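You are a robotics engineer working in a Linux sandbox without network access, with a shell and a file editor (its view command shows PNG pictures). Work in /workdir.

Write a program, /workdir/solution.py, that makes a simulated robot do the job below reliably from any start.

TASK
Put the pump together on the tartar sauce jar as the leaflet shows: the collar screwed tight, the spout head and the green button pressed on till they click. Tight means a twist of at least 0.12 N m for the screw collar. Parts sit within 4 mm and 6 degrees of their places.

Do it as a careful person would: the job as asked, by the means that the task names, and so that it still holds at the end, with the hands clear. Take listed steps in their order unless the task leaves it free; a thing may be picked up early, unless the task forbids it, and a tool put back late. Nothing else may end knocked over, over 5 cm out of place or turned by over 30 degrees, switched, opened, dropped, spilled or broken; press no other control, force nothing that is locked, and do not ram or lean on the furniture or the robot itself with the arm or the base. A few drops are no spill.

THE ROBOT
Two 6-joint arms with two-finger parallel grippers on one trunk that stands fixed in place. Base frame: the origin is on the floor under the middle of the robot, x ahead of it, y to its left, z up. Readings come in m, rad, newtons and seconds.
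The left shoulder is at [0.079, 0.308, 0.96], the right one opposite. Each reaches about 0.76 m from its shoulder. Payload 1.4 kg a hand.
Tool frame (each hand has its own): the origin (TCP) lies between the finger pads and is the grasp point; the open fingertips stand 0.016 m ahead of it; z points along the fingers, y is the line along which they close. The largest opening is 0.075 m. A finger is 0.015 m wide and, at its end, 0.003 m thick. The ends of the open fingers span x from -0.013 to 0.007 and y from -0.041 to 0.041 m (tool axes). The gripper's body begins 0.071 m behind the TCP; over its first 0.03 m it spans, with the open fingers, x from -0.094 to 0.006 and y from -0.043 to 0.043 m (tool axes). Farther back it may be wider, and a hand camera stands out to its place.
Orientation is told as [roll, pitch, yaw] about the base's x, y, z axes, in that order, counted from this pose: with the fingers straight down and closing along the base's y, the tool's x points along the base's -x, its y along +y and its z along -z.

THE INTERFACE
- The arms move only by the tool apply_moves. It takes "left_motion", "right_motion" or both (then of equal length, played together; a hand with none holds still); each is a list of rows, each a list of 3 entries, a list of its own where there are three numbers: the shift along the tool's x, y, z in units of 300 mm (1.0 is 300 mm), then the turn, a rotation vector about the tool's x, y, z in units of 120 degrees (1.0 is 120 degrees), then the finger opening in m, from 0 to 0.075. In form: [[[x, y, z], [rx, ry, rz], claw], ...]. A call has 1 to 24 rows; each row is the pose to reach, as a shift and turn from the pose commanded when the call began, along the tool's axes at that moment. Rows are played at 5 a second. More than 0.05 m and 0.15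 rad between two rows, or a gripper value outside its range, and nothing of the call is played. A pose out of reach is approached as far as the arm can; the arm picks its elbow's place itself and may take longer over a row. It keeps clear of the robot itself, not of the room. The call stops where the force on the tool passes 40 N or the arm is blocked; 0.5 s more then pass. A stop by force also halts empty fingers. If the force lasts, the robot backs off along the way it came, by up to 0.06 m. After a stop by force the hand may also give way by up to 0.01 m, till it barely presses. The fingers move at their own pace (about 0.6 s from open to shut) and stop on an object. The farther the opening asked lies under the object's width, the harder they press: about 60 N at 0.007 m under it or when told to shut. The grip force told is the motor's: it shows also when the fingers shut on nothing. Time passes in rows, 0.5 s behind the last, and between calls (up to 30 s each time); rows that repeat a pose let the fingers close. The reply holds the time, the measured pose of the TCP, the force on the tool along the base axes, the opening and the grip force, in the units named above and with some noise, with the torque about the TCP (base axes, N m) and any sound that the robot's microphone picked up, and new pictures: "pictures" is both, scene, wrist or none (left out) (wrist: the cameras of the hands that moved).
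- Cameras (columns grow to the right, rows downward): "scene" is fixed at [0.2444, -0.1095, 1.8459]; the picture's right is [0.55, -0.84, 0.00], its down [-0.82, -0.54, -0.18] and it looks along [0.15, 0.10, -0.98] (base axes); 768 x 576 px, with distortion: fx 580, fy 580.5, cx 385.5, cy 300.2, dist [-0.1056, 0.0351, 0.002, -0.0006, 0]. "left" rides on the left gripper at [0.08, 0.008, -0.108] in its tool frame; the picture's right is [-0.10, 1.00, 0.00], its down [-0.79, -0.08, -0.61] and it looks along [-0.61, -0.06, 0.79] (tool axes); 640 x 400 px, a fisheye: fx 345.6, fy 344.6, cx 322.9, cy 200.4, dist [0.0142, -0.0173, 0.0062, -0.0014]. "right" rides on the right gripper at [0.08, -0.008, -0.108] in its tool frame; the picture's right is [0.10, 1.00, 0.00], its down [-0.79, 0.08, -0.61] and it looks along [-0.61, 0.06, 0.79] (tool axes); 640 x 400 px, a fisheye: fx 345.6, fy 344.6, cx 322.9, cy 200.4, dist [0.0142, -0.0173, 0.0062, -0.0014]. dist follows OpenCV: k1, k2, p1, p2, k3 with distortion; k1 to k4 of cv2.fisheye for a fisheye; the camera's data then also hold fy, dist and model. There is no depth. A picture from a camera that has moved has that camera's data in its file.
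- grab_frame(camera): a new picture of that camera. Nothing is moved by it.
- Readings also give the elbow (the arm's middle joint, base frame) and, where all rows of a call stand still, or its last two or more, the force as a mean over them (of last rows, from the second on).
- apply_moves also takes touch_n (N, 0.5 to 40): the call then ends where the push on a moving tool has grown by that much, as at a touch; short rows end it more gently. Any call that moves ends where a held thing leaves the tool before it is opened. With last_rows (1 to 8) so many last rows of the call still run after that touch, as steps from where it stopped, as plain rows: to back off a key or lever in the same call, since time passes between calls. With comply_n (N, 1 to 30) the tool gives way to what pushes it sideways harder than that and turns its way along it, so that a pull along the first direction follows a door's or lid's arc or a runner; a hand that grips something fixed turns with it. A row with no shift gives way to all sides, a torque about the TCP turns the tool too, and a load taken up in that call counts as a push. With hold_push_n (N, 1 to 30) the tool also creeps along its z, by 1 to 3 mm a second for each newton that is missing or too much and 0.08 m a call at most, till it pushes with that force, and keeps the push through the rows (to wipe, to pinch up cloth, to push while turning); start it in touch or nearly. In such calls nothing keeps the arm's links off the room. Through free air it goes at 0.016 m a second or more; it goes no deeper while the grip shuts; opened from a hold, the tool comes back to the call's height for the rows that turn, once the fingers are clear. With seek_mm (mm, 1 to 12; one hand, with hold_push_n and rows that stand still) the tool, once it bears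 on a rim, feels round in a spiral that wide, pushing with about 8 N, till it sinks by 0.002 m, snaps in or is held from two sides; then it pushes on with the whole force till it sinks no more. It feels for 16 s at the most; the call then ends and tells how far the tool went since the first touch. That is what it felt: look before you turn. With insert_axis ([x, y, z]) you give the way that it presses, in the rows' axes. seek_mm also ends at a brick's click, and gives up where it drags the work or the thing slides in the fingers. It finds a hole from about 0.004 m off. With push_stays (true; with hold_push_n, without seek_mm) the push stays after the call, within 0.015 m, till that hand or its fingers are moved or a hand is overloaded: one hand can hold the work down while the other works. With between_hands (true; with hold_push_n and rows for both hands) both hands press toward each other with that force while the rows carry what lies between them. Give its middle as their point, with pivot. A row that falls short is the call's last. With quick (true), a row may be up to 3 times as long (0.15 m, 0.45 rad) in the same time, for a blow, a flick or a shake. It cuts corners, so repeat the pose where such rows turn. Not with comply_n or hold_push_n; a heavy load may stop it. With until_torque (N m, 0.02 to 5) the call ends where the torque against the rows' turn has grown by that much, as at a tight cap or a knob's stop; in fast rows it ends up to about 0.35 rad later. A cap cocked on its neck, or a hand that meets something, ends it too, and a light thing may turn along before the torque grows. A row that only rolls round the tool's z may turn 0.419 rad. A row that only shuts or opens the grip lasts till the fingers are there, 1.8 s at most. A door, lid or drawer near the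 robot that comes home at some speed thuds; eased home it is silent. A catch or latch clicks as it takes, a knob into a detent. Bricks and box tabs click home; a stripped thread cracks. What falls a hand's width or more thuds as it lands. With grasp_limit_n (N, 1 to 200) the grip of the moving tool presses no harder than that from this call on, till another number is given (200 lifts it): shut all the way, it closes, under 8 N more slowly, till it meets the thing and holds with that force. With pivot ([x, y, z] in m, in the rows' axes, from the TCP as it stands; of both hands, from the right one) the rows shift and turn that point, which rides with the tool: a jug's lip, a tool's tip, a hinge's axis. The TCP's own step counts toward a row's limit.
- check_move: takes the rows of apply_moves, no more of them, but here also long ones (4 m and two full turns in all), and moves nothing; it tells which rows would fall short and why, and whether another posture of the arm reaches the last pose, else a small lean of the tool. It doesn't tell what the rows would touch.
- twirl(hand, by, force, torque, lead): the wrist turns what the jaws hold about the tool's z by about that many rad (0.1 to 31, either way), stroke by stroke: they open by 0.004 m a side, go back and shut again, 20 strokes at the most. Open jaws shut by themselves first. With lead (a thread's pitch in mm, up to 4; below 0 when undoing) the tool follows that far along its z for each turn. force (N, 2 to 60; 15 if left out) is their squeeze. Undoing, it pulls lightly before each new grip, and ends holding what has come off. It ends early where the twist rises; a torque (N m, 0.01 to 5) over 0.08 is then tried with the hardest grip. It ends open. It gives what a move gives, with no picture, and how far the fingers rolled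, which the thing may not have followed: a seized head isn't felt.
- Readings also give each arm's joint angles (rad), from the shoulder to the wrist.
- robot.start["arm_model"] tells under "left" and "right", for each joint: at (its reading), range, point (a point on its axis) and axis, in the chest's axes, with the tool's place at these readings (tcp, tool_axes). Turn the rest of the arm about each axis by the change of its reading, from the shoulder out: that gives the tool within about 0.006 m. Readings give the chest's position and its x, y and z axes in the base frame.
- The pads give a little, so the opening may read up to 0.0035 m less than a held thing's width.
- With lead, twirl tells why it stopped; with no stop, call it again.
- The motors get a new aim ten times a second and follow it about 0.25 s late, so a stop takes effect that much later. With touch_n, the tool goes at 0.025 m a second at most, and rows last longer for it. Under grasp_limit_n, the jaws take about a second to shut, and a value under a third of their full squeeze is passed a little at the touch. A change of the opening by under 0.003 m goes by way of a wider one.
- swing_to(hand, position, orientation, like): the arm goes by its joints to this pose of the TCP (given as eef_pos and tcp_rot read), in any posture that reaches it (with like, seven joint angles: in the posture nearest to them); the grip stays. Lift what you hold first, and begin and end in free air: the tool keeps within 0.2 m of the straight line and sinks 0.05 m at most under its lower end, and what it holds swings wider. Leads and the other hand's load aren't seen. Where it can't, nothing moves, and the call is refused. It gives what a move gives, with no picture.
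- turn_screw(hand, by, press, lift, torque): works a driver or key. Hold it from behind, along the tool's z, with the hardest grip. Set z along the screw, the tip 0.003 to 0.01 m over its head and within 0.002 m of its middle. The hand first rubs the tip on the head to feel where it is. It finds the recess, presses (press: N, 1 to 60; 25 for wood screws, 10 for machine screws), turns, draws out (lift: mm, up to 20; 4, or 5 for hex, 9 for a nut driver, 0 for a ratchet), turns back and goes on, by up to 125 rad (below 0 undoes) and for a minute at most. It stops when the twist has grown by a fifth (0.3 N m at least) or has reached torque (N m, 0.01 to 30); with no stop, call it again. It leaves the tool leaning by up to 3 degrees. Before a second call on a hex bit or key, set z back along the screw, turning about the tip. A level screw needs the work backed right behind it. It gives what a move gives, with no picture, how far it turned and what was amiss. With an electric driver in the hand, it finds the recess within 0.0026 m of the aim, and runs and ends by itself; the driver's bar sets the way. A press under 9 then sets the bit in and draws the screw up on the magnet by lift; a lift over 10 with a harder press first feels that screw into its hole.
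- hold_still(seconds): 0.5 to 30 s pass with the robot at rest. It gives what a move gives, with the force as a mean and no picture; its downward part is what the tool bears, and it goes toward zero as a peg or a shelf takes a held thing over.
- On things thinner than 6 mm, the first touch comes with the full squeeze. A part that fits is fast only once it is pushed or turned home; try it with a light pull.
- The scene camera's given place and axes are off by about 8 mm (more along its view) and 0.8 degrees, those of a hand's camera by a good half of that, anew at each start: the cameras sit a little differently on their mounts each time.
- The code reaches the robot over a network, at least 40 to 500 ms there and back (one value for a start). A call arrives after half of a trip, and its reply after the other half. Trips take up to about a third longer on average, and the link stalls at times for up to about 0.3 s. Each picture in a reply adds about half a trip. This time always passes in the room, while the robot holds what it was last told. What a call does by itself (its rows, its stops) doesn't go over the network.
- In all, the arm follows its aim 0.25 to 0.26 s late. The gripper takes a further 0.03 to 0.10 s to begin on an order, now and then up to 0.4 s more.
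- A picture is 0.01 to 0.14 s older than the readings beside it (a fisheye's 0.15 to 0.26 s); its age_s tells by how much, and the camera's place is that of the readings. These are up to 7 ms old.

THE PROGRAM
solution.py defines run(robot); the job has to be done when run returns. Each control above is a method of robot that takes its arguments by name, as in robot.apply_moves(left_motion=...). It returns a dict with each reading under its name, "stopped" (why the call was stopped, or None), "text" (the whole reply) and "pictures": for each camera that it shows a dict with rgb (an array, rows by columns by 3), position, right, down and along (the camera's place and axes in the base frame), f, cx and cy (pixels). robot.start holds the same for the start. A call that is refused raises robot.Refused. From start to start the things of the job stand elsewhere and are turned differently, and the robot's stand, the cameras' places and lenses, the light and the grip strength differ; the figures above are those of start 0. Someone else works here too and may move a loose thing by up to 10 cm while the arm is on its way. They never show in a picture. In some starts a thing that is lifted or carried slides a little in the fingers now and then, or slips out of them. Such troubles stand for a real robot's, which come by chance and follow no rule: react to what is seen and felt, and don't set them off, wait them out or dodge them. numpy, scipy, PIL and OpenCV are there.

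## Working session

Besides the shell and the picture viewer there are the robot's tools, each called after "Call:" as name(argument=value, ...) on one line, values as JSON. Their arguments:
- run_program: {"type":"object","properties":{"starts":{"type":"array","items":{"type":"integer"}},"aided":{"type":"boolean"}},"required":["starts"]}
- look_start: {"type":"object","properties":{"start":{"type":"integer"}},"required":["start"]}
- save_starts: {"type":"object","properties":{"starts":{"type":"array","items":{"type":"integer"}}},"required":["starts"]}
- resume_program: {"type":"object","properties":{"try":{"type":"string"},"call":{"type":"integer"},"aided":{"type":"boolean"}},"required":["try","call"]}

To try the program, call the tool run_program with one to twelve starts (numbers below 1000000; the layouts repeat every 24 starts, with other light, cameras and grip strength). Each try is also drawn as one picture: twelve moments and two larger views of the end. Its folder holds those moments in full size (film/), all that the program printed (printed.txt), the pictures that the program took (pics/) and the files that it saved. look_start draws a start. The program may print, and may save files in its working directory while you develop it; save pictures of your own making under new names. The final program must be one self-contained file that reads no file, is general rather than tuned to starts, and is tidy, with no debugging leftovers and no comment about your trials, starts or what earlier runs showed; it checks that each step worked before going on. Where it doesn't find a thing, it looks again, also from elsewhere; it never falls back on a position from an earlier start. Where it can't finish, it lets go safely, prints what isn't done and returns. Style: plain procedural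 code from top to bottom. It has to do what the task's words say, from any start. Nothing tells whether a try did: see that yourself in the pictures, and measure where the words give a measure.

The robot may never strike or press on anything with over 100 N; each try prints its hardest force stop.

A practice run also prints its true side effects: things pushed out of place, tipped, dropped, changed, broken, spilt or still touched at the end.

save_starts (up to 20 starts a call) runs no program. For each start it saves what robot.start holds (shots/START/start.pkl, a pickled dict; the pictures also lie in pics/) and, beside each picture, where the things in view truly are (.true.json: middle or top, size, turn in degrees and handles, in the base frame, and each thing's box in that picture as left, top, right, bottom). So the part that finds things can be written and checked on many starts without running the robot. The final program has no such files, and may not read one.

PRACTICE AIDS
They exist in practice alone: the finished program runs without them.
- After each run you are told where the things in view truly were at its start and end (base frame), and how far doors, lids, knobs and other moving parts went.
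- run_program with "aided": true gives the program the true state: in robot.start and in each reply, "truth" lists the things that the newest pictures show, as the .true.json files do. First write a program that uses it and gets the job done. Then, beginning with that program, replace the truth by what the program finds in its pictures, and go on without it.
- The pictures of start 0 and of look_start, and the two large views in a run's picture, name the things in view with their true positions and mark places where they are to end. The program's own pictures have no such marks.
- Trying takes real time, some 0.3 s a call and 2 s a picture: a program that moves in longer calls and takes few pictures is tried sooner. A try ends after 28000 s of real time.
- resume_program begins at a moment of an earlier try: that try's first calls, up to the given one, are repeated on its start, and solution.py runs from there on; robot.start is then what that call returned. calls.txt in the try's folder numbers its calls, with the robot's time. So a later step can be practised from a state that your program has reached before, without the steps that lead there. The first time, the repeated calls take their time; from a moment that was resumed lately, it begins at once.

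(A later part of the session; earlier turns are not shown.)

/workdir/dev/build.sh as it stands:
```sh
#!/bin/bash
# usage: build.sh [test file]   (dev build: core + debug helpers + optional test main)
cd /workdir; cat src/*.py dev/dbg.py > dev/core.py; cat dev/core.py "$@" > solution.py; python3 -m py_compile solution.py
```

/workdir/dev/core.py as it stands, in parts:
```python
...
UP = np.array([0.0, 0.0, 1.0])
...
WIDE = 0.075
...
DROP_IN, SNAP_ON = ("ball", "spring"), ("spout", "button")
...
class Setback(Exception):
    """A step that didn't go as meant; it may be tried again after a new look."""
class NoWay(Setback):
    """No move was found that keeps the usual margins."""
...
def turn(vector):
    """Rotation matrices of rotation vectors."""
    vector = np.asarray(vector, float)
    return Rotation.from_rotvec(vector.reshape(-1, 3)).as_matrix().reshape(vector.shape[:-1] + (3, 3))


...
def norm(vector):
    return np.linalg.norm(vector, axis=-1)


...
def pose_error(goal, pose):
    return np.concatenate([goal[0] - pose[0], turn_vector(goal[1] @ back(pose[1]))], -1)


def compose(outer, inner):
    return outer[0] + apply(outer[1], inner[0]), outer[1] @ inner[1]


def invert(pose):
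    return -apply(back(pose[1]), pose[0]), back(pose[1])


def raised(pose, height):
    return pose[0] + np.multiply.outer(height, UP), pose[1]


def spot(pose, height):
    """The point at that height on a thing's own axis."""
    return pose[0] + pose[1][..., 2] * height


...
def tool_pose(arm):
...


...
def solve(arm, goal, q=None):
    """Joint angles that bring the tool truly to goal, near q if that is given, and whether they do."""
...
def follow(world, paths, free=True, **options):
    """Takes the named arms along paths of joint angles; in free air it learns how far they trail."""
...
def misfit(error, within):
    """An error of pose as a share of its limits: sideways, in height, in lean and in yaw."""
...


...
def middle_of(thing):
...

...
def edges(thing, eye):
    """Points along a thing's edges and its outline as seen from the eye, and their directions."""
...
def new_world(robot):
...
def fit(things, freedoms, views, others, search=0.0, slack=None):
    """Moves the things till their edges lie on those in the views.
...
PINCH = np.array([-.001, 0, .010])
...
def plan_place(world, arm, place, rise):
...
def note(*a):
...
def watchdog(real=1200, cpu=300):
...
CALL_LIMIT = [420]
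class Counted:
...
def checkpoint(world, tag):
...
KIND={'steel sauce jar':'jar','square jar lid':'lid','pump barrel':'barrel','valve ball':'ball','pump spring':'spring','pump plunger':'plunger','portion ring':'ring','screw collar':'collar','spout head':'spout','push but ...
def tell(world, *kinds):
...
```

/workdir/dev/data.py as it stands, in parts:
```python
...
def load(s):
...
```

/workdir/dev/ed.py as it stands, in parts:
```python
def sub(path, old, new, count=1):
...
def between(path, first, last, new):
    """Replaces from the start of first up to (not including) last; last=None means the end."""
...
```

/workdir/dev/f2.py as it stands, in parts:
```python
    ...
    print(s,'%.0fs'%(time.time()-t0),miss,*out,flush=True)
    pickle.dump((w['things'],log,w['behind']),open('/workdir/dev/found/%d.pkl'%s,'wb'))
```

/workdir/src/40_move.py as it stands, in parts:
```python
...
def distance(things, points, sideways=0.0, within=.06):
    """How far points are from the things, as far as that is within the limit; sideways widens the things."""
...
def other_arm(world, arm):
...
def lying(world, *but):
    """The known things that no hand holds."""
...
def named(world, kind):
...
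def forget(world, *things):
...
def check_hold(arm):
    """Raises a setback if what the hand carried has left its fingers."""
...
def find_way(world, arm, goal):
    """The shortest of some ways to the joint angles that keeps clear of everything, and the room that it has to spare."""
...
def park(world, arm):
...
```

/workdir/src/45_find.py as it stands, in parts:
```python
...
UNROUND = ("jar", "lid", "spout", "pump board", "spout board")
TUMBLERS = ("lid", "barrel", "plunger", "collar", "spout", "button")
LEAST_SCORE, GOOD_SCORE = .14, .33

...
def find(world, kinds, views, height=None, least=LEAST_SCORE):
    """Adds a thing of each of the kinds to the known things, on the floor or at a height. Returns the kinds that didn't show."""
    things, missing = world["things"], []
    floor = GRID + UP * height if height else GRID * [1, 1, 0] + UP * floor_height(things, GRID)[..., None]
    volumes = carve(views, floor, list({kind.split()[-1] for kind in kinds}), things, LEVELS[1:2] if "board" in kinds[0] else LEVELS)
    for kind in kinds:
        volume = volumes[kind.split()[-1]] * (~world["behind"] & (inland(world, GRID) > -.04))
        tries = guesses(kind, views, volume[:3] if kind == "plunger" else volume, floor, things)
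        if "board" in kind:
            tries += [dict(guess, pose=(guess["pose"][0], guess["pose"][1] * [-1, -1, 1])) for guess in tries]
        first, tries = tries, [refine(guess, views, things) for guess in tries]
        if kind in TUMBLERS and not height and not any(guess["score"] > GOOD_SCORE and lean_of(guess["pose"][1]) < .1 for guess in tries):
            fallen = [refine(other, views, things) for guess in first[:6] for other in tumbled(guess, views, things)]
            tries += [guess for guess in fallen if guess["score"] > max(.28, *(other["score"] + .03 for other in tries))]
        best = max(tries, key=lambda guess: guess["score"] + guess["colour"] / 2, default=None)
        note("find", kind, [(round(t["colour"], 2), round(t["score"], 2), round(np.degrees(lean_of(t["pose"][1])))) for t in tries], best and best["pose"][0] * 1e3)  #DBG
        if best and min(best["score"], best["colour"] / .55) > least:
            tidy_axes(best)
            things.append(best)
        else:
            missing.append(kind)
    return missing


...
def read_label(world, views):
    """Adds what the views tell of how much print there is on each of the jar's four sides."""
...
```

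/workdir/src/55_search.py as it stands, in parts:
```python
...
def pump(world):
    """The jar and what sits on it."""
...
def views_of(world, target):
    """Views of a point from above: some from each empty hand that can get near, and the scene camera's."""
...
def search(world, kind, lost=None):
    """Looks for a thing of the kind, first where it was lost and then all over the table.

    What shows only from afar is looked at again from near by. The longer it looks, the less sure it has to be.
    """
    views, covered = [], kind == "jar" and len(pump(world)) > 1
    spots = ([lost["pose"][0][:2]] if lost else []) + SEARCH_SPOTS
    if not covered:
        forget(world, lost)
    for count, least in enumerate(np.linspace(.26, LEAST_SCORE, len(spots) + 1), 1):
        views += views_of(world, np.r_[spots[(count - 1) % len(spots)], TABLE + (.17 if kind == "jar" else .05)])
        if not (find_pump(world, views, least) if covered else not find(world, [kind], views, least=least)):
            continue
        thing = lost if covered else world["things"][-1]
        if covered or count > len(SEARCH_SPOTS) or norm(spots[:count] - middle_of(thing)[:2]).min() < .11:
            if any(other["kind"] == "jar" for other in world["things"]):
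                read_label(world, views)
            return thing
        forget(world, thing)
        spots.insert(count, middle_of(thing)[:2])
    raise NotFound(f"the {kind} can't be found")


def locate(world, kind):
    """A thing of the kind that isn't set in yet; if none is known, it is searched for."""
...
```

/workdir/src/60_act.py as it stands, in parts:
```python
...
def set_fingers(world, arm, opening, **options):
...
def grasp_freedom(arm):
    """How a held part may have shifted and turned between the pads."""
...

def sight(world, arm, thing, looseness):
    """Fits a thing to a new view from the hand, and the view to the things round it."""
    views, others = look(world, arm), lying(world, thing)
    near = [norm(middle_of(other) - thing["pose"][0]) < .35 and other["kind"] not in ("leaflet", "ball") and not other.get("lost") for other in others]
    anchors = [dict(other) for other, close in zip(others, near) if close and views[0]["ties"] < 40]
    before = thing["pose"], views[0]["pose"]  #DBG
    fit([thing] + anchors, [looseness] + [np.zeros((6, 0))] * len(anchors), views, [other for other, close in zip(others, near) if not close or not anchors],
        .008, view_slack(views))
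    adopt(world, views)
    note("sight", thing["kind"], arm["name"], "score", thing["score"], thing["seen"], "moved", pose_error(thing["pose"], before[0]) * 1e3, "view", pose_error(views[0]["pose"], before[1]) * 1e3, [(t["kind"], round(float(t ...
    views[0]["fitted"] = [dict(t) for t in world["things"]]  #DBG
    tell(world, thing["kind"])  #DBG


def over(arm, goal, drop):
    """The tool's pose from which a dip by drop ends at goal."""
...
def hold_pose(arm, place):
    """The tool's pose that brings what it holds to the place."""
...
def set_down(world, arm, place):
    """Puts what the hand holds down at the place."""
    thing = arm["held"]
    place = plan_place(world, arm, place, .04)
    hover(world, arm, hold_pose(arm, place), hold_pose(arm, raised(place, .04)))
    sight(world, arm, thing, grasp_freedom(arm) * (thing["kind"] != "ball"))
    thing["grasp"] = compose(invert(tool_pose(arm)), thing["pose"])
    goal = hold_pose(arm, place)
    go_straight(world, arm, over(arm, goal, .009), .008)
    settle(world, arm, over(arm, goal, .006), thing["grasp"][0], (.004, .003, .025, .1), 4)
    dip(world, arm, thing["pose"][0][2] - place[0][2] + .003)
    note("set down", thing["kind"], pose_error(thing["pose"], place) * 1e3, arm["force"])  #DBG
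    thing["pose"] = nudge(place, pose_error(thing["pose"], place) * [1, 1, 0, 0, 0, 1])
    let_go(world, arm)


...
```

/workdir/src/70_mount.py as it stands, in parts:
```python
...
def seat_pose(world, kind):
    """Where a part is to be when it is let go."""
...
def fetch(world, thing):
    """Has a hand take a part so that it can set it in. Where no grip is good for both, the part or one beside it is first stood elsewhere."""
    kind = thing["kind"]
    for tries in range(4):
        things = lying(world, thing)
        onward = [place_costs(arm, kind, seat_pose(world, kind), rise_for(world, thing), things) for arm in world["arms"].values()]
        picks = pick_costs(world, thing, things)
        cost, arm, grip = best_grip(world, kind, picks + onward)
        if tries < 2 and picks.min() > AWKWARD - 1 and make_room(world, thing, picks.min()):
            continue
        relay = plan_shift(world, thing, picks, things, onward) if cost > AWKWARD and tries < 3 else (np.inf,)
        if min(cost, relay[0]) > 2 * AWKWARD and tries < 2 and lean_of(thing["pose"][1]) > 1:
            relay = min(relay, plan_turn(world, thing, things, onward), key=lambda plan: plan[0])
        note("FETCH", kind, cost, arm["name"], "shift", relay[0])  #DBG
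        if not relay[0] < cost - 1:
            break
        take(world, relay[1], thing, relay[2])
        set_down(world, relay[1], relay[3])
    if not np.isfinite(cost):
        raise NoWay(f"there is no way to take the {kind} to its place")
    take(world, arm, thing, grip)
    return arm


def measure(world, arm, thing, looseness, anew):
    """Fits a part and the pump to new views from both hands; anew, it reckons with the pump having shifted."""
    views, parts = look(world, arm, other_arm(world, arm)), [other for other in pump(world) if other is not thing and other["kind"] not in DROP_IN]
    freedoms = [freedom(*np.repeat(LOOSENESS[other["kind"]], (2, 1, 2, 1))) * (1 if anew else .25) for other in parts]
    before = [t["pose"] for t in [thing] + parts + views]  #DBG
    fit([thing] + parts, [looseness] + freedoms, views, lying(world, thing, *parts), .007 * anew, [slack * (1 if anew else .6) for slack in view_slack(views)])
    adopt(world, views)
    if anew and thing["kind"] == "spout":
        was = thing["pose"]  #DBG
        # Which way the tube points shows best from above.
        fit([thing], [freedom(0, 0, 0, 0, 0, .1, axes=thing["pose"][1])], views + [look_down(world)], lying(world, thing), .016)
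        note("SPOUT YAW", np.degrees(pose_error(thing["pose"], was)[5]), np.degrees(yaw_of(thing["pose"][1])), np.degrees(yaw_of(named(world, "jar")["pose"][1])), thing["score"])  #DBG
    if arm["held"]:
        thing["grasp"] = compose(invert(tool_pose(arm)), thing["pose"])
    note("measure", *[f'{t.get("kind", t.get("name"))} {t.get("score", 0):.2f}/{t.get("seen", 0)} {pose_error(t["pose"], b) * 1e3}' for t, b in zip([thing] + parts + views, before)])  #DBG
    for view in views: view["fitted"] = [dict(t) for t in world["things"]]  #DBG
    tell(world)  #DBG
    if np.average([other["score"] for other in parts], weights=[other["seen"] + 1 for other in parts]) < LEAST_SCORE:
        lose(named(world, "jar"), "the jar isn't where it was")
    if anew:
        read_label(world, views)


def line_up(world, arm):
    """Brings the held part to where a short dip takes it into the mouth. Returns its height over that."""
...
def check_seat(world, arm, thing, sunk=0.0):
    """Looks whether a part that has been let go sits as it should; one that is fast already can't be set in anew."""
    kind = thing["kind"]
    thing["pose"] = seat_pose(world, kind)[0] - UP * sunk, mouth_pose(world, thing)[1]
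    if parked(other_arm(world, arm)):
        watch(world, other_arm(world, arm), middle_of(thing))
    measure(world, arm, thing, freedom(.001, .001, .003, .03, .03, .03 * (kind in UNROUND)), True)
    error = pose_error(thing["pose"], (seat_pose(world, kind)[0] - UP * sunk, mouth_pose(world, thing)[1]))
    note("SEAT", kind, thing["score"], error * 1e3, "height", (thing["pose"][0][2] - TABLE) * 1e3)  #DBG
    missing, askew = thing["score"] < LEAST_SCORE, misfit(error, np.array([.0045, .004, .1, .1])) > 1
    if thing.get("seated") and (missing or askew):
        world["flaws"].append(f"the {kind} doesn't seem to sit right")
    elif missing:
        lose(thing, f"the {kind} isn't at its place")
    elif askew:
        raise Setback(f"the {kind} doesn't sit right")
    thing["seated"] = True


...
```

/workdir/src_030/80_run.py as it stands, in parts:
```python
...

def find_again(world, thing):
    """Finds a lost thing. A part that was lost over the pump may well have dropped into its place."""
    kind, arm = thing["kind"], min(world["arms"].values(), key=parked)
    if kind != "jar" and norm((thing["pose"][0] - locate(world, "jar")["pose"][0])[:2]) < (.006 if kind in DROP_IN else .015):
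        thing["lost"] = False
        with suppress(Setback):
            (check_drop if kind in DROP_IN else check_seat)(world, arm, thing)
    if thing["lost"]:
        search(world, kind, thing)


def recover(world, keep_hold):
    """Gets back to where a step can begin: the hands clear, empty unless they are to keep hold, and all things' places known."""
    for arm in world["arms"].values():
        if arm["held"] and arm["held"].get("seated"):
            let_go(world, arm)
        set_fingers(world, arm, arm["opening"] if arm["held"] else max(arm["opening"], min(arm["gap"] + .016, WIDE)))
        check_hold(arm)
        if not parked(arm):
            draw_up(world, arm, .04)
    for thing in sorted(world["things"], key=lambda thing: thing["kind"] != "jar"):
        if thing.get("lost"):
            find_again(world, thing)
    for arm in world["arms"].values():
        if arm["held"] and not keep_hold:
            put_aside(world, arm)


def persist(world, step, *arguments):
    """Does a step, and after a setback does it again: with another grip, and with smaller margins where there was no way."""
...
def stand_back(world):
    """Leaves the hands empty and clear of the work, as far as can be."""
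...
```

```bash
cd /workdir/runs; for s in 106 107; do grep -A2 "^SPOUT YAW" 032_start$s/notes.txt | grep -oE "^SPOUT YAW.*|\('(spout|jar)'[^)]*\)" | sed -E "s/\[[^]]*\], //g" | paste - - - | head -9; done; for k in lid barrel plunger collar ring spout button; do echo $k $(grep -h "^SEAT $k" 030*/notes.txt | awk '{printf "%.2f\n",$3}' | sort -n | head -6); done; grep -h "^SEAT \(plunger\|ring\)" 032_start10[16]/notes.txt; for s in 97 98 101 102 104 105; do grep "^find" 032_start$s/notes.txt | tail -1 | sed 's/np.float[0-9]*//g; s/[()]//g' | cut -c1-260; done; awk '/FORCED DROP plunger/,/CHECKPOINT setting_the_plunger/' 032_start98/notes.txt | grep -E "^(SHORT|SETB|FETCH|TURN|grip|set down|sight|line up|dipped|touched|SEAT|watch)" | cut -c1-170
```

```text
SPOUT YAW -0.0007 -83.3645 6.6069 0.3185	('jar', 0, -84.0)	('spout', 3, -84.0)
SPOUT YAW 0.0184 -83.3185 6.6069 0.3443	('jar', 0, -84.0)	('spout', 3, -84.0)
SPOUT YAW -0.013 -84.9998 6.6069 0.0778	('jar', 0, -84.0)	('spout', 40, -83.0)
SPOUT YAW -0.0208 -85.961 6.6068 0.1054	('jar', 0, -84.0)	('spout', 39, -83.0)
SPOUT YAW -1.5307 -85.5933 6.5975 0.0901	('jar', 0, -84.0)	('spout', 35, -78.0)
SPOUT YAW 4.0521 -78.0962 6.591 0.0773	('jar', 0, -84.0)	('spout', 39, -78.0)
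SPOUT YAW -0.0091 -84.0908 6.5897 0.091	('jar', 0, -84.0)	('spout', 40, -83.0)
SPOUT YAW 3.2807 -81.4182 6.5942 0.0697	('jar', 0, -84.0)	('spout', 34, -81.0)
SPOUT YAW -5.0549 -90.3961 6.5949 0.314	('jar', 0, -84.0)	('spout', 4, -90.0)
SPOUT YAW 0.0368 126.9801 37.0557 0.3322	('jar', 0, 127.0)	('spout', 3, 127.0)
SPOUT YAW 0.008 126.4985 37.0557 0.3874	('jar', 0, 127.0)	('spout', 2, 126.0)
lid 0.32 0.39 0.40 0.43 0.43 0.43
barrel 0.25 0.26 0.26 0.27 0.29 0.30
plunger 0.41 0.41 0.44 0.45 0.47 0.47
collar 0.52 0.55 0.55 0.55 0.55 0.56
ring 0.36 0.37 0.38 0.39 0.39 0.40
spout 0.26 0.28 0.30 0.30 0.31 0.31
button 0.46 0.48 0.52 0.52 0.54 0.54
SEAT plunger 0.1453 [ -0.18  -1.16  -0.23  29.68 -11.     0.25] height 125.5494
SEAT plunger 0.1701 [ -0.41  -0.97  -0.86  40.82 -16.83   0.48] height 124.7181
SEAT ring 0.6023 [  0.1   -0.6    1.24 -11.39   5.39  -0.  ] height 173.6699
SEAT ring 0.509 [-0.24 -1.55  0.65  7.56 14.95  0.06] height 184.4762
find plunger [0.25, 0.18, 0, 0.24, 0.1, 0, 0.3, 0.1, 1] [ 300.3  -141.    740.11]
find spout [0.15, 0.28, 24, 0.14, 0.09, 2, 0.14, 0.11, 2, 0.13, 0.11, 0] [486.18  98.5  745.9 ]
find collar [0.39, 0.15, 0, 0.29, 0.19, 0, 0.28, 0.28, 10] [418.83  38.67 744.58]
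find plunger [0.39, 0.16, 0, 0.33, 0.11, 0, 0.3, 0.09, 0] [426.97  87.95 747.65]
find plunger [0.23, 0.11, 0, 0.21, 0.09, 0, 0.3, 0.18, 0, 0.23, 0.29, 33] [ 303.58 -567.36  750.7 ]
find spout [0.19, 0.24, 21, 0.18, 0.36, 25, 0.17, 0.26, 12, 0.15, 0.18, 2] [415.52   4.24 746.42]
SETBACK the plunger slipped out of the fingers 
watch left -0.4 0.2 0.24 2.3138
SEAT plunger 0.0527 [ -0.22   0.09  -1.2   24.1  -38.99   0.38] height 123.0238
watch left -1.4 0.7 0.36 -0.7215
watch left -1.4 0.7 0.36 3.6209
watch right 0.2 0.9 0.26 -1.4379
watch right 1.4 0.9 0.26 -1.7157
watch left -0.6 0.9 0.26 -1.8579
watch left 1.0 0.9 0.26 -1.8278
SHORT left hand out of reach, approached as far as the arm can: row 7 (row 7: the arm would meet the robot's body; short by 0.004 m
SETBACK the left arm had to keep clear of the robot 
watch left -1.0 0.9 0.26 -1.8869
watch left 0.8 0.9 0.26 -1.8395
watch right 0.8 0.7 0.36 1.1956
watch right 1.4 0.7 0.36 -0.2008
watch left -1.4 0.7 0.36 -0.0954
watch left -0.8 0.7 0.36 1.3167
watch right -0.8 0.9 0.26 -1.8505
watch right 1.0 0.9 0.26 -1.8738
watch left -0.8 0.7 0.3 -0.0059
watch left 0.2 0.9 0.26 -1.8626
watch right -0.2 0.9 0.26 -1.8718
watch right 1.6 0.9 0.26 -1.8632
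grip plunger [5.18 6.11] [180. -60.]
FETCH plunger 5.1827 left shift inf
sight plunger left score 0.4461 76 moved [ -0.18  -0.05  -0.54  -3.22   6.32 -17.31] view [ 0.2   1.42 -1.25  2.81 -1.69 -0.4 ] [('pump board', 0.43, 100), ('spout board'
gripped plunger 0.0106 [ 0.43 -2.65  0.98 -9.69 -9.99 -9.45] F [-0.9 -0.2  6.2]
watch right 0.4 0.35 0.24 2.8905
line up plunger 0 [ -1.3   -3.75 -14.22   2.18 -15.06   0.03] height 19.7438
line up plunger 1 [-0.27 -0.56  0.49 -1.76 26.66  0.05] height 3.0213
dipped plunger [ -1.18   0.5  -13.76   3.03  -3.28  -4.91] F [-1.8 -1.   0.1]
touched plunger [-0.61  0.13  0.23  4.48  9.   -1.01] F [0.3 0.4 1.4]
SEAT plunger 0.4569 [-0.06  0.08  0.42  1.03  0.58  0.  ] height 124.6441
```

```bash
cd /workdir/runs; for k in lid barrel ball spring plunger collar ring spout button; do echo $k $(cat 030*/notes.txt 032_start{98,105,107}/notes.txt | grep -v "truth\|SPOUT YAW" | grep -B1 "^line up $k" | grep "^measure" | awk '{print $3}' | sort -n | head -5) '| set down' $(cat 030*/notes.txt 032*/notes.txt 022*/notes.txt| grep -E "^(sight|set down) " | grep -B1 "^set down $k" | grep "^sight" | awk '{printf "%.2f/%d\n",$5,$6}' | sort -n | head -4) '| pick' $(cat 030*/notes.txt 032*/notes.txt | grep -E "^(sight|reached) " | grep -B1 "^reached $k" | grep "^sight" | awk '{printf "%.2f/%d\n",$5,$6}' | sort -n | head -4); done; cat 030*/notes.txt 032*/notes.txt | grep -v "truth\|SPOUT YAW" | grep -B1 "^line up [a-z]* 0" | grep "^measure" | sed 's/\] .*//; s/\[//' | awk '{if ($4^2+$5^2+$6^2>25 || $7^2+$8^2>3600) print}' | head -24
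```

```text
lid 0.23/249 0.24/248 0.25/249 0.25/250 0.26/250 | set down 0.38/135 0.39/122 0.43/126 0.44/131 | pick 0.37/115 0.39/132 0.41/105 0.41/125
barrel 0.28/194 0.29/196 0.29/203 0.29/204 0.30/216 | set down 0.34/111 0.37/81 0.39/81 0.41/112 | pick 0.26/88 0.28/85 0.30/70 0.31/93
ball 0.09/24 0.09/35 0.10/22 0.10/22 0.11/24 | set down 0.09/20 0.11/20 0.12/20 0.15/20 | pick 0.17/11 0.20/20 0.22/20 0.23/20
spring 0.29/83 0.33/83 0.34/83 0.35/83 0.36/83 | set down 0.45/44 0.46/43 0.46/48 0.49/43 | pick 0.36/45 0.38/44 0.38/49 0.39/49
plunger 0.42/116 0.42/135 0.43/118 0.43/126 0.44/124 | set down 0.33/55 | pick 0.30/73 0.32/40 0.32/64 0.32/64
collar 0.46/127 0.52/120 0.52/125 0.53/128 0.54/126 | set down 0.52/74 0.53/75 | pick 0.47/71 0.47/74 0.48/75 0.50/66
ring 0.30/65 0.34/63 0.36/57 0.37/63 0.37/64 | set down 0.38/41 0.39/41 0.40/35 0.46/35 | pick 0.49/41 0.49/41 0.49/42 0.50/41
spout 0.25/197 0.26/166 0.26/206 0.27/218 0.27/222 | set down 0.14/116 0.19/134 0.31/91 0.37/92 | pick 0.22/100 0.36/80 0.38/82 0.41/105
button 0.32/67 0.34/68 0.39/70 0.39/71 0.40/71 | set down 0.44/33 0.45/38 0.45/39 0.46/39 | pick 0.39/39 0.39/39 0.42/39 0.47/40
measure ring 0.39/58 -2.55  0.68 -0.47 28.13 56.13  0.23
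measure button 0.47/69  -4.29  -0.09   0.47   8.97 -62.79  -0.19
measure barrel 0.32/214 -3.37 12.69 -0.54 97.33 29.86  2.64
measure lid 0.50/248   0.29   1.25  -5.02 -15.14 -15.11  70.83
measure barrel 0.34/195 -14.1    5.3    0.8   39.77 102.51  -3.84
measure barrel 0.31/198 -8.07  1.41  0.39 14.37 54.15 -2.43
measure barrel 0.31/198 -6.54  1.52 -0.17  7.59 41.65  0.19
measure barrel 0.32/211 -5.01 11.36 -2.05 94.13 45.52  2.46
measure spout 0.08/202  -1.3    5.82  -1.4   56.8    7.97 -31.65
measure spout 0.09/203 -0.2   1.43 -0.16 80.15 50.06 -5.88
measure spout 0.17/273   0.27  -4.8   -1.73  29.75  17.27 118.01
measure spout 0.12/232 -2.64 -2.55 -0.32 23.39 68.54 52.31
```

```bash
cd /workdir; python3 - <<'E'
import sys; sys.path.insert(0,'/workdir/dev')
from ed import *
sub('60_act.py','''def sight(world, arm, thing, looseness):
    """Fits a thing to a new view from the hand, and the view to the things round it."""''','''def check_grasp(world, arm, views):
    """Takes the held part's fitted pose for how it is held; where that fits the views badly, it may have swung round between the pads."""
    thing, (position, axes) = arm["held"], tool_pose(arm)
    pinch, tries = position + axes @ PINCH, []
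    if thing["score"] < .22 and thing["kind"] != "ball":
        swings = [*np.outer(np.linspace(-.72, .72, 13), axes[:, 1]), *np.outer(np.linspace(-.3, .3, 6 * (thing["kind"] in UNROUND)), thing["pose"][1][:, 2])]
        tries = [dict(thing, pose=compose((pinch, turn(swing)), (thing["pose"][0] - pinch, thing["pose"][1]))) for swing in swings]
    for guess in tries:
        fit([guess], [grasp_freedom(dict(arm, held=guess))], views, lying(world), .007)
    best = max([thing] + tries, key=lambda guess: guess["score"] + .07 * (guess is thing))
    if tries: note("SWUNG", thing["kind"], thing["score"], np.array([t["score"] for t in tries]), best is not thing)  #DBG
    swung = norm(pose_error(best["pose"], thing["pose"])[3:])
    thing.update(pose=best["pose"], grasp=compose(invert((position, axes)), best["pose"]))
    if swung > .2:
        raise Setback(f"the {thing['kind']} has turned in the fingers")


def sight(world, arm, thing, looseness):
    """Fits a thing to a new view from the hand, and the view to the things round it."""''')
sub('60_act.py','''    tell(world, thing["kind"])  #DBG
''','''    tell(world, thing["kind"])  #DBG
    if thing is arm["held"]:
        check_grasp(world, arm, views)
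''')
sub('60_act.py','''    thing["grasp"] = compose(invert(tool_pose(arm)), thing["pose"])
    goal = hold_pose''','''    goal = hold_pose''')
sub('70_mount.py','''    if arm["held"]:
        thing["grasp"] = compose(invert(tool_pose(arm)), thing["pose"])
''','')
sub('70_mount.py','''    if anew:
        read_label(world, views)
''','''    if anew:
        read_label(world, views)
    if thing is arm["held"]:
        check_grasp(world, arm, views)
''')
sub('70_mount.py','''    missing, askew = thing["score"] < LEAST_SCORE, misfit(error, np.array([.0045, .004, .1, .1])) > 1
''','''    missing = thing["score"] < (LEAST_SCORE if kind in ("barrel", "spout") else .22)
    askew = misfit(error, np.array([.0045, .004, .1, .1])) > 1
''')
sub('55_search.py','''        views += views_of(world, np.r_[spots''','''        views = views[-10:] + views_of(world, np.r_[spots''')
sub('55_search.py','np.linspace(.26, LEAST_SCORE,','np.linspace(SURE_SCORE, LEAST_SCORE,')
sub('45_find.py','LEAST_SCORE, GOOD_SCORE = .14, .33','LEAST_SCORE, SURE_SCORE, GOOD_SCORE = .14, .26, .33')
sub('45_find.py','''        best = max(tries, key=lambda guess: guess["score"] + guess["colour"] / 2, default=None)
''','''        # What seems to lie in the jar's wall is a mirror image.
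        jars = [thing for thing in things if thing["kind"] == "jar"]
        tries = [guess for guess in tries if np.quantile(distance(jars, edges(guess, UP * 9)[0]), .05) > -.003]
        best = max(tries, key=lambda guess: guess["score"] + guess["colour"] / 2, default=None)
''')
between('80_run.py','def find_again','def recover','''def find_again(world, thing):
    """Finds a lost thing. A part that was lost over the pump and doesn't show beside it may well have dropped into its place."""
    kind, arm = thing["kind"], min(world["arms"].values(), key=parked)
    if kind != "jar" and norm((thing["pose"][0] - locate(world, "jar")["pose"][0])[:2]) < (.006 if kind in DROP_IN else .015):
        with suppress(Setback):
            (check_drop if kind in DROP_IN else check_seat)(world, arm, thing)
    if thing.pop("seated", False):
        if find(world, [kind], views_of(world, spot(named(world, "jar")["pose"], .05)), least=SURE_SCORE):
            thing.update(seated=True, lost=False)
        else:
            forget(world, thing)
    else:
        search(world, kind, thing)


''')
sub('70_mount.py','''    if not np.isfinite(cost):
        raise NoWay(f"there is no way''','''    if not np.isfinite(cost):
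        thing["lost"] = arm["daring"] == 1
        raise NoWay(f"there is no way''')
E
cat > dev/t_force.py <<'E'
PATIENCE = 5
CALL_LIMIT[0] = 560
_S = int(_os.getcwd().split("start")[-1]) if "start" in _os.getcwd() else 0
_DROPS = [["barrel", "spring", "spout"], ["spring", "plunger", "spout"], ["barrel", "plunger", "spout"]][_S % 3]
_rng = np.random.default_rng(_S)
_enter = enter
class Done(Exception): pass
def enter(world, arm):
    thing = arm["held"]
    if thing["kind"] in _DROPS:
        _DROPS.remove(thing["kind"])
        rise = rise_for(world, thing)
        seat = plan_place(world, arm, seat_pose(world, thing["kind"]), rise)
        park(world, other_arm(world, arm))
        path = find_way(world, arm, solve(arm, hold_pose(arm, raised(seat, rise)))[0])[0]
        cut = max(int(len(path) * _rng.uniform(.05, .5)), 1)
        follow(world, {arm["name"]: path[:cut]})
        arm["opening"] = min(arm["gap"] + .02, WIDE)
        follow(world, {arm["name"]: path[cut:cut + 3]})
        note("FORCED DROP", thing["kind"], thing["pose"][0])
        set_fingers(world, arm, 0)
        check_hold(arm)
    if thing["kind"] == "spout":
        note("SPOUT READY", thing["pose"][0], thing["pose"][1][:, 2]); raise Done()
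    return _enter(world, arm)
_search = search
def search(world, kind, lost=None):
    r = world["robot"].grab_frame(camera="scene")
    true = [(t["centre"], t["foot_top_z"], t["tilt"], t["yaw"]) for t in r.get("truth") or [] if KIND.get(t["name"]) == kind]
    if true and (true[0][0][2] < .7 or true[0][0][0] > .75): note("GONE", kind, true); forget(world, lost); raise Done()
    try:
        return _search(world, kind, lost)
    except NotFound:
        raise Done()
    finally:
        t = [t for t in world["things"] if t["kind"] == kind]
        note("SEARCHED", kind, t and (middle_of(t[-1]) * 1e3, t[-1]["pose"][1][:, 2]), true)
_rise_for = rise_for
def rise_for(world, thing): return .036 if thing["kind"] == "spout" else _rise_for(world, thing)
def run(robot):
    watchdog(2400, 900)
    robot = Counted(robot); world = new_world(robot)
    class Few(list):
        def append(s, x): pass
    world["shots"] = Few()
    try:
        for step in (look_over, find_the_rest, bring_jar): persist(world, step)
        persist(world, mount, "lid", 1)
        ok = True
        for kind in ("barrel", "spring", "plunger", "spout"):
            if not ok and kind != "spout": continue
            if kind == "spout" and not any(t["kind"] == "barrel" for t in pump(world)):
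                world["things"].insert(0, dict(kind="barrel", pose=seat_pose(world, "barrel"), seated=True))
            try:
                persist(world, mount, kind, 1); print(kind, "in")
            except (Done, Setback) as e:
                ok = False; print(kind, "ends", type(e).__name__)
                if kind != "spout":
                    for t in list(world["things"]):
                        if t.get("lost"): forget(world, t)
                    stand_back(world)
            checkpoint(world, kind)
    except TimeoutError as e: print("TIMEOUT", e)
E
dev/build.sh dev/t_job.py; cd dev; head -30 f2.py | cut -c1-200
```

```text
from data import *
import time,sys,core
ORDER=["pump board","spout board","leaflet","jar","lid","ring","ring","button","spout","spring","barrel","plunger","collar","ball"]
for s in map(int,sys.argv[1:]):
    w,views,T=true_world(s);t0=time.time();log=[];core.note=lambda *a:log.append(a)
    survey(w,views);miss=14-len(w['things']);out=[str([(l['pose'][0][:2],round(np.degrees(yaw_of(l['pose'][1])))) for l in w['things'][:1]])];TT={KIND[t['name']]:t['tilt'] for t in layout(s) if t['nam
    for g in w['things']:
        tt=[t for t in T if t['kind']==g['kind']]
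        if not tt: continue
        t=min(tt,key=lambda t:norm(middle_of(t)-middle_of(g)));d=norm(middle_of(t)-middle_of(g))*1e3
        a=np.degrees(np.arccos(min(abs(t['pose'][1][:,2]@g['pose'][1][:,2]),1)));y=np.degrees(wrap(yaw_of(t['pose'][1])-yaw_of(g['pose'][1]),np.pi/2 if g['kind'] in('jar','lid') else 2*np.pi))*(g['kin
        if d>1.5 or a>3.5 or abs(y)>1.5 or g['score']<.25: out.append('%s %.2f d%.1f a%.0f(%.0f) y%.0f'%(g['kind'],g['score'],d,a,np.degrees(lean_of(g['pose'][1])),y))
    jar=named(w,'jar');read_label(w,views);k=int(round(wrap(yaw_of([t for t in T if t['kind']=='jar'][0]['pose'][1])-yaw_of(jar['pose'][1]))/np.pi*2))%4
    print(s,'%.0fs'%(time.time()-t0),miss,*out,flush=True)
    pickle.dump((w['things'],log,w['behind']),open('/workdir/dev/found/%d.pkl'%s,'wb'))
```

```bash
cd /workdir; python3 - <<'E'
import sys; sys.path.insert(0,'/workdir/dev')
from ed import *
between('80_run.py','        with suppress(Setback):\n            (check_drop','def recover','''        thing["lost"] = False
        with suppress(Setback):
            (check_drop if kind in DROP_IN else check_seat)(world, arm, thing)
    if thing["lost"]:
        search(world, kind, thing)
    elif thing.get("seated") and not find(world, [kind], views_of(world, spot(named(world, "jar")["pose"], .05)), least=SURE_SCORE):
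        forget(world, thing)


''')
E
dev/build.sh dev/t_force.py; cd dev; (timeout 550 python3 f2.py $(seq 0 11) > /tmp/a.txt 2>&1 &  timeout 550 python3 f2.py $(seq 12 23) > /tmp/b.txt 2>&1; wait); cat /tmp/a.txt /tmp/b.txt | sed 's/\[(array.*)\]//' | cut -c1-150; timeout 100 python3 mock.py 4 | head -1;  timeout 100 python3 mc.py spout,barrel 2
```

```text
0 20s 0  spout 0.46 d3.0 a2(0) y0 spring 0.52 d1.6 a0(0) y0
1 12s 0 
2 13s 0  ball 0.39 d1.8 a0(0) y0
3 14s 0 
4 14s 0  ball 0.40 d4.8 a0(0) y0
5 15s 0  ball 0.36 d2.2 a0(0) y0
6 14s 0 
7 16s 0 
8 15s 0 
9 13s 1  ball 0.38 d1.6 a0(0) y-0
10 14s 0 
11 13s 0  ball 0.20 d1.4 a0(0) y0
12 14s 0 
13 13s 0  ball 0.33 d6.0 a0(0) y-0
14 13s 0  spout 0.37 d1.6 a3(0) y-1
15 15s 0  spring 0.54 d1.5 a5(5) y0 ball 0.42 d1.9 a0(0) y0
16 14s 0  plunger 0.31 d1.9 a0(0) y-0 ball 0.43 d2.6 a0(0) y-0
17 14s 0 
18 13s 0  spout 0.38 d2.2 a2(0) y0 spring 0.49 d4.3 a9(86) y-0
19 13s 0 
20 14s 0 
21 14s 0  ball 0.44 d4.2 a0(0) y0
22 14s 0  spout 0.38 d2.8 a0(4) y0
23 12s 0  spring 0.44 d2.7 a0(0) y-0
L 4 OK sim 530 calls 201 pics 73 cpu 10
spout 2 OK [ 0.35 -0.4 ] ax 151 jar 309 linf>8.7 linf>7.3 r1.4 T0.0/8.7 4s
barrel 2 OK [ 0.38 -0.  ] ax 170 jar 132 r24.1>7.8 r0.6 3s
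```

```bash
cd /workdir/dev; python3 - <<'E'
from data import *
for d in ('found','found_030'):
    th,log,_=pickle.load(open(d+'/9.pkl','rb'));print([t['kind'] for t in th])
E
```

```text
['pump board', 'spout board', 'jar', 'lid', 'ring', 'ring', 'button', 'spout', 'spring', 'barrel', 'plunger', 'collar', 'ball']
['pump board', 'spout board', 'jar', 'lid', 'ring', 'ring', 'button', 'spout', 'spring', 'barrel', 'plunger', 'collar', 'ball']
```

Call:
run_program(starts=[110,111,112,114,115,118,124,125], aided=true)

```text
start 110: the program ran to its end; ended at 710 s after 297 calls; force stops 0; side effects: pump head is still touched; picture: runs/033_start110/film.png
truly, at the start (base frame, m): steel sauce jar middle [0.458, -0.101, 0.802], turned 34.0 degrees; square jar lid middle [0.488, 0.143, 0.765], turned 7.0 degrees; pump barrel middle [0.301, 0.158, 0.815], turned 170.0 degrees; pump spring middle [0.307, 0.086, 0.783], turned 110.0 degrees; pump plunger middle [0.525, -0.26, 0.8], turned -90.0 degrees; portion ring middle [0.485, -0.429, 0.753], turned -166.0 degrees; portion ring middle [0.476, -0.365, 0.753], turned -136.0 degrees; screw collar middle [0.377, -0.385, 0.763], turned -45.0 degrees; spout head middle [0.377, -0.483, 0.758], turned -150.0 degrees; push button middle [0.453, -0.234, 0.756], turned 37.0 degrees; grey spout board middle [0.445, -0.325, 0.75], turned -90.0 degrees; grey pump board middle [0.43, 0.164, 0.755], turned -93.0 degrees
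truly, at the end (base frame, m): steel sauce jar middle [0.458, -0.101, 0.802], turned 34.0 degrees; square jar lid middle [0.457, -0.102, 0.875], turned 34.0 degrees; pump barrel middle [0.457, -0.102, 0.842], turned 119.0 degrees; valve ball middle [0.615, -0.113, 0.747], turned 131.0 degrees; pump plunger middle [0.457, -0.102, 0.917], turned -104.0 degrees; portion ring middle [0.485, -0.429, 0.753], turned -166.0 degrees; portion ring middle [0.476, -0.365, 0.753], turned -136.0 degrees; screw collar middle [0.372, -0.536, 0.755], turned -165.0 degrees; spout head middle [0.382, -0.473, 0.81], turned 14.0 degrees; push button middle [0.449, -0.21, 0.754], turned 47.0 degrees; grey spout board middle [0.445, -0.325, 0.75], turned -90.0 degrees
Setback: the barrel slipped out of the fingers.
barrel in
spring in
Setback: the plunger slipped out of the fingers.
Setback: the fingers missed the plunger.
plunger in
Setback: the spout slipped out of the fingers.
spout ends Done

start 111: the program ran to its end; ended at 425 s after 171 calls; force stops 0; side effects: pump barrel on the floor; pump head is still touched; picture: runs/033_start111/film.png
truly, at the start (base frame, m): steel sauce jar middle [0.5, 0.024, 0.802], turned -162.0 degrees; square jar lid middle [0.606, 0.263, 0.765], turned -62.0 degrees; pump barrel middle [0.371, 0.361, 0.807], turned -143.0 degrees; valve ball middle [0.367, 0.047, 0.747], turned 93.0 degrees; pump spring middle [0.532, 0.145, 0.783], turned 8.0 degrees; pump plunger middle [0.575, -0.16, 0.801], turned -90.0 degrees; portion ring middle [0.549, -0.087, 0.745], turned -105.0 degrees; portion ring middle [0.326, -0.34, 0.745], turned 119.0 degrees; screw collar middle [0.487, -0.349, 0.761], turned -83.0 degrees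; spout head middle [0.37, -0.152, 0.762], turned 167.0 degrees; push button middle [0.677, -0.29, 0.748], turned 38.0 degrees; grey pump board middle [0.495, 0.235, 0.755], turned -90.0 degrees; grey spout board middle [0.495, -0.225, 0.75], turned -90.0 degrees
truly, at the end (base frame, m): steel sauce jar middle [0.41, 0.012, 0.802], turned -161.0 degrees; square jar lid middle [0.409, 0.011, 0.875], turned -161.0 degrees; valve ball middle [0.353, 0.136, 0.747], turned 92.0 degrees; pump spring middle [0.537, 0.147, 0.783], turned 9.0 degrees; pump plunger middle [0.575, -0.16, 0.801], turned -90.0 degrees; portion ring middle [0.549, -0.087, 0.745], turned -105.0 degrees; portion ring middle [0.326, -0.34, 0.745], turned 119.0 degrees; screw collar middle [0.487, -0.35, 0.761], turned -83.0 degrees; spout head middle [0.424, -0.183, 0.819], turned -167.0 degrees; push button middle [0.677, -0.29, 0.748], turned 38.0 degrees; grey spout board middle [0.495, -0.225, 0.75], turned -90.0 degrees
Setback: the barrel slipped out of the fingers.
barrel ends Done
Setback: the spout slipped out of the fingers.
Setback: the spout slipped out of the fingers.
spout ends Done

start 112: the program ran to its end; ended at 598 s after 239 calls; force stops 0; side effects: pump head is still touched; picture: runs/033_start112/film.png
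truly, at the start (base frame, m): steel sauce jar middle [0.478, -0.075, 0.802], turned -89.0 degrees; square jar lid middle [0.535, 0.224, 0.765], turned 34.0 degrees; pump barrel middle [0.516, 0.345, 0.807], turned 121.0 degrees; valve ball middle [0.388, 0.086, 0.755], turned -76.0 degrees; pump spring middle [0.338, -0.034, 0.775], turned -173.0 degrees; pump plunger middle [0.525, -0.21, 0.8], turned -90.0 degrees; portion ring middle [0.57, 0.033, 0.745], turned 51.0 degrees; portion ring middle [0.566, -0.336, 0.753], turned -153.0 degrees; screw collar middle [0.303, -0.106, 0.755], turned 22.0 degrees; spout head middle [0.429, -0.47, 0.758], turned 39.0 degrees; push button middle [0.449, -0.198, 0.756], turned -59.0 degrees; grey spout board middle [0.445, -0.275, 0.75], turned -90.0 degrees; grey pump board middle [0.445, 0.185, 0.755], turned -90.0 degrees
truly, at the end (base frame, m): steel sauce jar middle [0.456, -0.06, 0.802], turned -89.0 degrees; square jar lid middle [0.454, -0.059, 0.875], turned 1.0 degrees; pump barrel middle [0.455, -0.06, 0.842], turned 27.0 degrees; valve ball middle [0.388, 0.086, 0.755], turned -76.0 degrees; pump spring middle [0.28, -0.072, 0.751], turned 123.0 degrees; pump plunger middle [0.525, -0.21, 0.801], turned -90.0 degrees; portion ring middle [0.57, 0.033, 0.745], turned 51.0 degrees; portion ring middle [0.566, -0.336, 0.753], turned -153.0 degrees; screw collar middle [0.303, -0.106, 0.755], turned 22.0 degrees; spout head middle [0.466, -0.424, 0.813], turned -178.0 degrees; push button middle [0.449, -0.198, 0.756], turned -60.0 degrees; grey spout board middle [0.445, -0.275, 0.75], turned -90.0 degrees
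Setback: the barrel slipped out of the fingers.
barrel in
Setback: the spring slipped out of the fingers.
Setback: there is no way to take the spring to its place.
Setback: there is no way to take the spring to its place.
Setback: there is no way to take the spring to its place.
Setback: there is no way to take the spring to its place.
spring ends Setback
Setback: the spout slipped out of the fingers.
spout ends Done

start 114: the program ran to its end; ended at 333 s after 139 calls; force stops 0; side effects: pump barrel is still touched; pump head is still touched; picture: runs/033_start114/film.png
truly, at the start (base frame, m): steel sauce jar middle [0.456, 0.002, 0.802], turned 108.0 degrees; square jar lid middle [0.526, 0.19, 0.765], turned 77.0 degrees; pump barrel middle [0.282, 0.198, 0.807], turned 129.0 degrees; valve ball middle [0.426, 0.34, 0.755], turned -131.0 degrees; pump spring middle [0.288, 0.089, 0.751], turned -44.0 degrees; pump plunger middle [0.525, -0.16, 0.8], turned -90.0 degrees; portion ring middle [0.641, -0.126, 0.745], turned 147.0 degrees; portion ring middle [0.319, 0.07, 0.745], turned -144.0 degrees; screw collar middle [0.339, -0.147, 0.763], turned -145.0 degrees; spout head middle [0.384, -0.415, 0.758], turned 145.0 degrees; push button middle [0.295, -0.055, 0.748], turned -39.0 degrees; grey pump board middle [0.445, 0.235, 0.755], turned -90.0 degrees; grey spout board middle [0.445, -0.225, 0.75], turned -90.0 degrees
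truly, at the end (base frame, m): steel sauce jar middle [0.411, 0.003, 0.802], turned 111.0 degrees; square jar lid middle [0.41, 0.004, 0.875], turned -69.0 degrees; pump barrel middle [0.162, 0.076, 0.109], turned -58.0 degrees; valve ball middle [0.426, 0.34, 0.755], turned -131.0 degrees; pump spring middle [0.288, 0.089, 0.751], turned -44.0 degrees; pump plunger middle [0.525, -0.16, 0.8], turned -90.0 degrees; portion ring middle [0.641, -0.126, 0.745], turned 147.0 degrees; portion ring middle [0.319, 0.07, 0.745], turned -144.0 degrees; screw collar middle [0.339, -0.147, 0.763], turned -145.0 degrees; spout head middle [0.352, -0.437, 0.81], turned 88.0 degrees; push button middle [0.295, -0.055, 0.748], turned -39.0 degrees; grey spout board middle [0.445, -0.225, 0.75], turned -90.0 degrees; grey pump board middle [0.445, 0.235, 0.755], turned -90.0 degrees
Setback: the barrel slipped out of the fingers.
barrel ends Done
Setback: the spout slipped out of the fingers.
spout ends Done

start 115: the program ran to its end; ended at 626 s after 309 calls; force stops 0; side effects: pump head is still touched; picture: runs/033_start115/film.png
truly, at the start (base frame, m): steel sauce jar middle [0.64, 0.075, 0.802], turned 166.0 degrees; square jar lid middle [0.529, 0.312, 0.765], turned -175.0 degrees; pump barrel middle [0.397, 0.354, 0.815], turned -65.0 degrees; valve ball middle [0.39, 0.012, 0.747], turned -147.0 degrees; pump spring middle [0.333, 0.066, 0.775], turned 157.0 degrees; pump plunger middle [0.575, -0.11, 0.801], turned -90.0 degrees; portion ring middle [0.33, -0.107, 0.745], turned 57.0 degrees; portion ring middle [0.374, -0.056, 0.75], turned 39.0 degrees; screw collar middle [0.47, -0.174, 0.763], turned -31.0 degrees; spout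 head middle [0.656, -0.269, 0.758], turned 69.0 degrees; push button middle [0.625, -0.126, 0.756], turned 150.0 degrees; grey spout board middle [0.495, -0.175, 0.75], turned -90.0 degrees; grey pump board middle [0.503, 0.311, 0.755], turned -93.0 degrees
truly, at the end (base frame, m): steel sauce jar middle [0.462, 0.099, 0.802], turned 167.0 degrees; square jar lid middle [0.46, 0.1, 0.875], turned 167.0 degrees; pump barrel middle [0.459, 0.1, 0.842], turned -30.0 degrees; valve ball middle [0.39, 0.012, 0.747], turned -147.0 degrees; pump plunger middle [0.458, 0.1, 0.917], turned -93.0 degrees; portion ring middle [0.33, -0.107, 0.745], turned 57.0 degrees; portion ring middle [0.344, 0.18, 0.745], turned -60.0 degrees; screw collar middle [0.47, -0.174, 0.763], turned -31.0 degrees; spout head middle [0.414, -0.138, 0.807], turned 103.0 degrees; push button middle [0.625, -0.126, 0.756], turned 150.0 degrees; grey spout board middle [0.495, -0.175, 0.75], turned -90.0 degrees; grey pump board middle [0.503, 0.311, 0.755], turned -93.0 degrees
Setback: the barrel slipped out of the fingers.
barrel in
Setback: the spring slipped out of the fingers.
spring in
Setback: the plunger slipped out of the fingers.
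plunger in
Setback: the spout slipped out of the fingers.
spout ends Done

start 118: the program ran to its end; ended at 428 s after 190 calls; force stops 0; side effects: pump head is still touched; picture: runs/033_start118/film.png
truly, at the start (base frame, m): steel sauce jar middle [0.474, -0.019, 0.802], turned -90.0 degrees; square jar lid middle [0.564, 0.282, 0.765], turned 18.0 degrees; pump barrel middle [0.584, 0.059, 0.807], turned 174.0 degrees; valve ball middle [0.287, 0.233, 0.747], turned -161.0 degrees; pump spring middle [0.305, 0.065, 0.775], turned 90.0 degrees; pump plunger middle [0.525, -0.21, 0.801], turned -90.0 degrees; portion ring middle [0.601, -0.009, 0.745], turned 157.0 degrees; portion ring middle [0.3, -0.067, 0.745], turned 1.0 degrees; screw collar middle [0.357, -0.086, 0.755], turned 89.0 degrees; spout head middle [0.444, -0.4, 0.762], turned -64.0 degrees; push button middle [0.546, -0.391, 0.754], turned -78.0 degrees; grey spout board middle [0.445, -0.275, 0.75], turned -90.0 degrees; grey pump board middle [0.458, 0.232, 0.755], turned -89.0 degrees
truly, at the end (base frame, m): steel sauce jar middle [0.412, 0.03, 0.802], turned -89.0 degrees; square jar lid middle [0.413, 0.03, 0.875], turned 93.0 degrees; pump barrel middle [0.413, 0.03, 0.842], turned 149.0 degrees; valve ball middle [0.287, 0.233, 0.747], turned -161.0 degrees; pump spring middle [0.286, 0.029, 0.751], turned 111.0 degrees; pump plunger middle [0.525, -0.21, 0.801], turned -90.0 degrees; portion ring middle [0.601, -0.009, 0.745], turned 157.0 degrees; portion ring middle [0.3, -0.067, 0.745], turned 1.0 degrees; screw collar middle [0.357, -0.086, 0.755], turned 89.0 degrees; spout head middle [0.512, -0.24, 0.813], turned 155.0 degrees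; push button middle [0.546, -0.391, 0.754], turned -78.0 degrees; grey spout board middle [0.445, -0.275, 0.75], turned -90.0 degrees; sauce pump leaflet middle [0.793, -0.042, 0.873], turned -86.0 degrees
barrel in
Setback: the spring slipped out of the fingers.
Setback: there is no way to take the spring to its place.
Setback: there is no way to take the spring to its place.
Setback: there is no way to take the spring to its place.
Setback: there is no way to take the spring to its place.
spring ends Setback
Setback: the spout slipped out of the fingers.
spout ends Done

start 124: the program ran to its end; ended at 553 s after 238 calls; force stops 0; side effects: none; picture: runs/033_start124/film.png
truly, at the start (base frame, m): steel sauce jar middle [0.427, 0.124, 0.802], turned 19.0 degrees; square jar lid middle [0.625, 0.344, 0.765], turned -12.0 degrees; pump barrel middle [0.481, 0.361, 0.815], turned 126.0 degrees; valve ball middle [0.355, 0.31, 0.747], turned 106.0 degrees; pump spring middle [0.499, 0.433, 0.783], turned -157.0 degrees; pump plunger middle [0.575, -0.06, 0.801], turned -90.0 degrees; portion ring middle [0.559, -0.166, 0.753], turned 164.0 degrees; portion ring middle [0.47, -0.201, 0.753], turned -84.0 degrees; screw collar middle [0.593, -0.245, 0.761], turned 105.0 degrees; spout head middle [0.326, -0.162, 0.758], turned 72.0 degrees; push button middle [0.475, -0.043, 0.756], turned -19.0 degrees; grey pump board middle [0.513, 0.351, 0.755], turned -91.0 degrees
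truly, at the end (base frame, m): steel sauce jar middle [0.427, 0.124, 0.802], turned 19.0 degrees; square jar lid middle [0.428, 0.124, 0.875], turned -71.0 degrees; pump barrel middle [0.429, 0.123, 0.842], turned 85.0 degrees; valve ball middle [0.355, 0.31, 0.747], turned 106.0 degrees; pump plunger middle [0.428, 0.123, 0.917], turned 134.0 degrees; portion ring middle [0.559, -0.166, 0.753], turned 164.0 degrees; portion ring middle [0.47, -0.201, 0.753], turned -84.0 degrees; screw collar middle [0.593, -0.245, 0.761], turned 105.0 degrees; spout head middle [0.38, -0.108, 0.76], turned 32.0 degrees; push button middle [0.475, -0.043, 0.756], turned -19.0 degrees; grey pump board middle [0.513, 0.351, 0.755], turned -91.0 degrees
barrel in
Setback: the spring slipped out of the fingers.
spring in
Setback: the plunger slipped out of the fingers.
plunger in
Setback: the spout slipped out of the fingers.
Setback: there is no way to take the spout to its place.
Setback: there is no way to take the spout to its place.
Setback: there is no way to take the spout to its place.
Setback: there is no way to take the spout to its place.
spout ends Setback

start 125: the program ran to its end; ended at 555 s after 212 calls; force stops 0; side effects: pump head is still touched; picture: runs/033_start125/film.png
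truly, at the start (base frame, m): steel sauce jar middle [0.442, 0.081, 0.802], turned -79.0 degrees; square jar lid middle [0.565, 0.32, 0.765], turned -87.0 degrees; pump barrel middle [0.347, 0.409, 0.807], turned -162.0 degrees; valve ball middle [0.51, 0.434, 0.755], turned 131.0 degrees; pump spring middle [0.619, 0.13, 0.775], turned -9.0 degrees; pump plunger middle [0.575, -0.06, 0.801], turned -90.0 degrees; portion ring middle [0.634, -0.024, 0.752], turned -34.0 degrees; portion ring middle [0.335, 0.052, 0.745], turned -71.0 degrees; screw collar middle [0.644, -0.088, 0.761], turned 75.0 degrees; spout head middle [0.49, -0.141, 0.766], turned -90.0 degrees; push button middle [0.441, -0.242, 0.754], turned -145.0 degrees; grey spout board middle [0.495, -0.125, 0.75], turned -90.0 degrees; grey pump board middle [0.545, 0.359, 0.755], turned -97.0 degrees
truly, at the end (base frame, m): steel sauce jar middle [0.442, 0.081, 0.802], turned -79.0 degrees; square jar lid middle [0.441, 0.079, 0.875], turned -79.0 degrees; pump barrel middle [0.466, 0.395, 0.766], turned 95.0 degrees; valve ball middle [0.51, 0.434, 0.755], turned 131.0 degrees; pump spring middle [0.619, 0.13, 0.775], turned -9.0 degrees; pump plunger middle [0.575, -0.06, 0.801], turned -90.0 degrees; portion ring middle [0.634, -0.024, 0.752], turned -33.0 degrees; portion ring middle [0.335, 0.052, 0.745], turned -71.0 degrees; screw collar middle [0.644, -0.088, 0.761], turned 75.0 degrees; spout head middle [0.426, 0.217, 0.806], turned 18.0 degrees; push button middle [0.441, -0.242, 0.754], turned -145.0 degrees; grey pump board middle [0.545, 0.359, 0.755], turned -97.0 degrees; grey spout board middle [0.494, -0.124, 0.75], turned -90.0 degrees; sauce pump leaflet middle [0.836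, 0.137, 0.873], turned -91.0 degrees
Setback: the barrel slipped out of the fingers.
Setback: the barrel isn't where it was.
Setback: the fingers missed the barrel.
Setback: the fingers missed the barrel.
Setback: the barrel slipped out of the fingers.
barrel ends Setback
Setback: the spout slipped out of the fingers.
Setback: the fingers missed the spout.
spout ends Done
```

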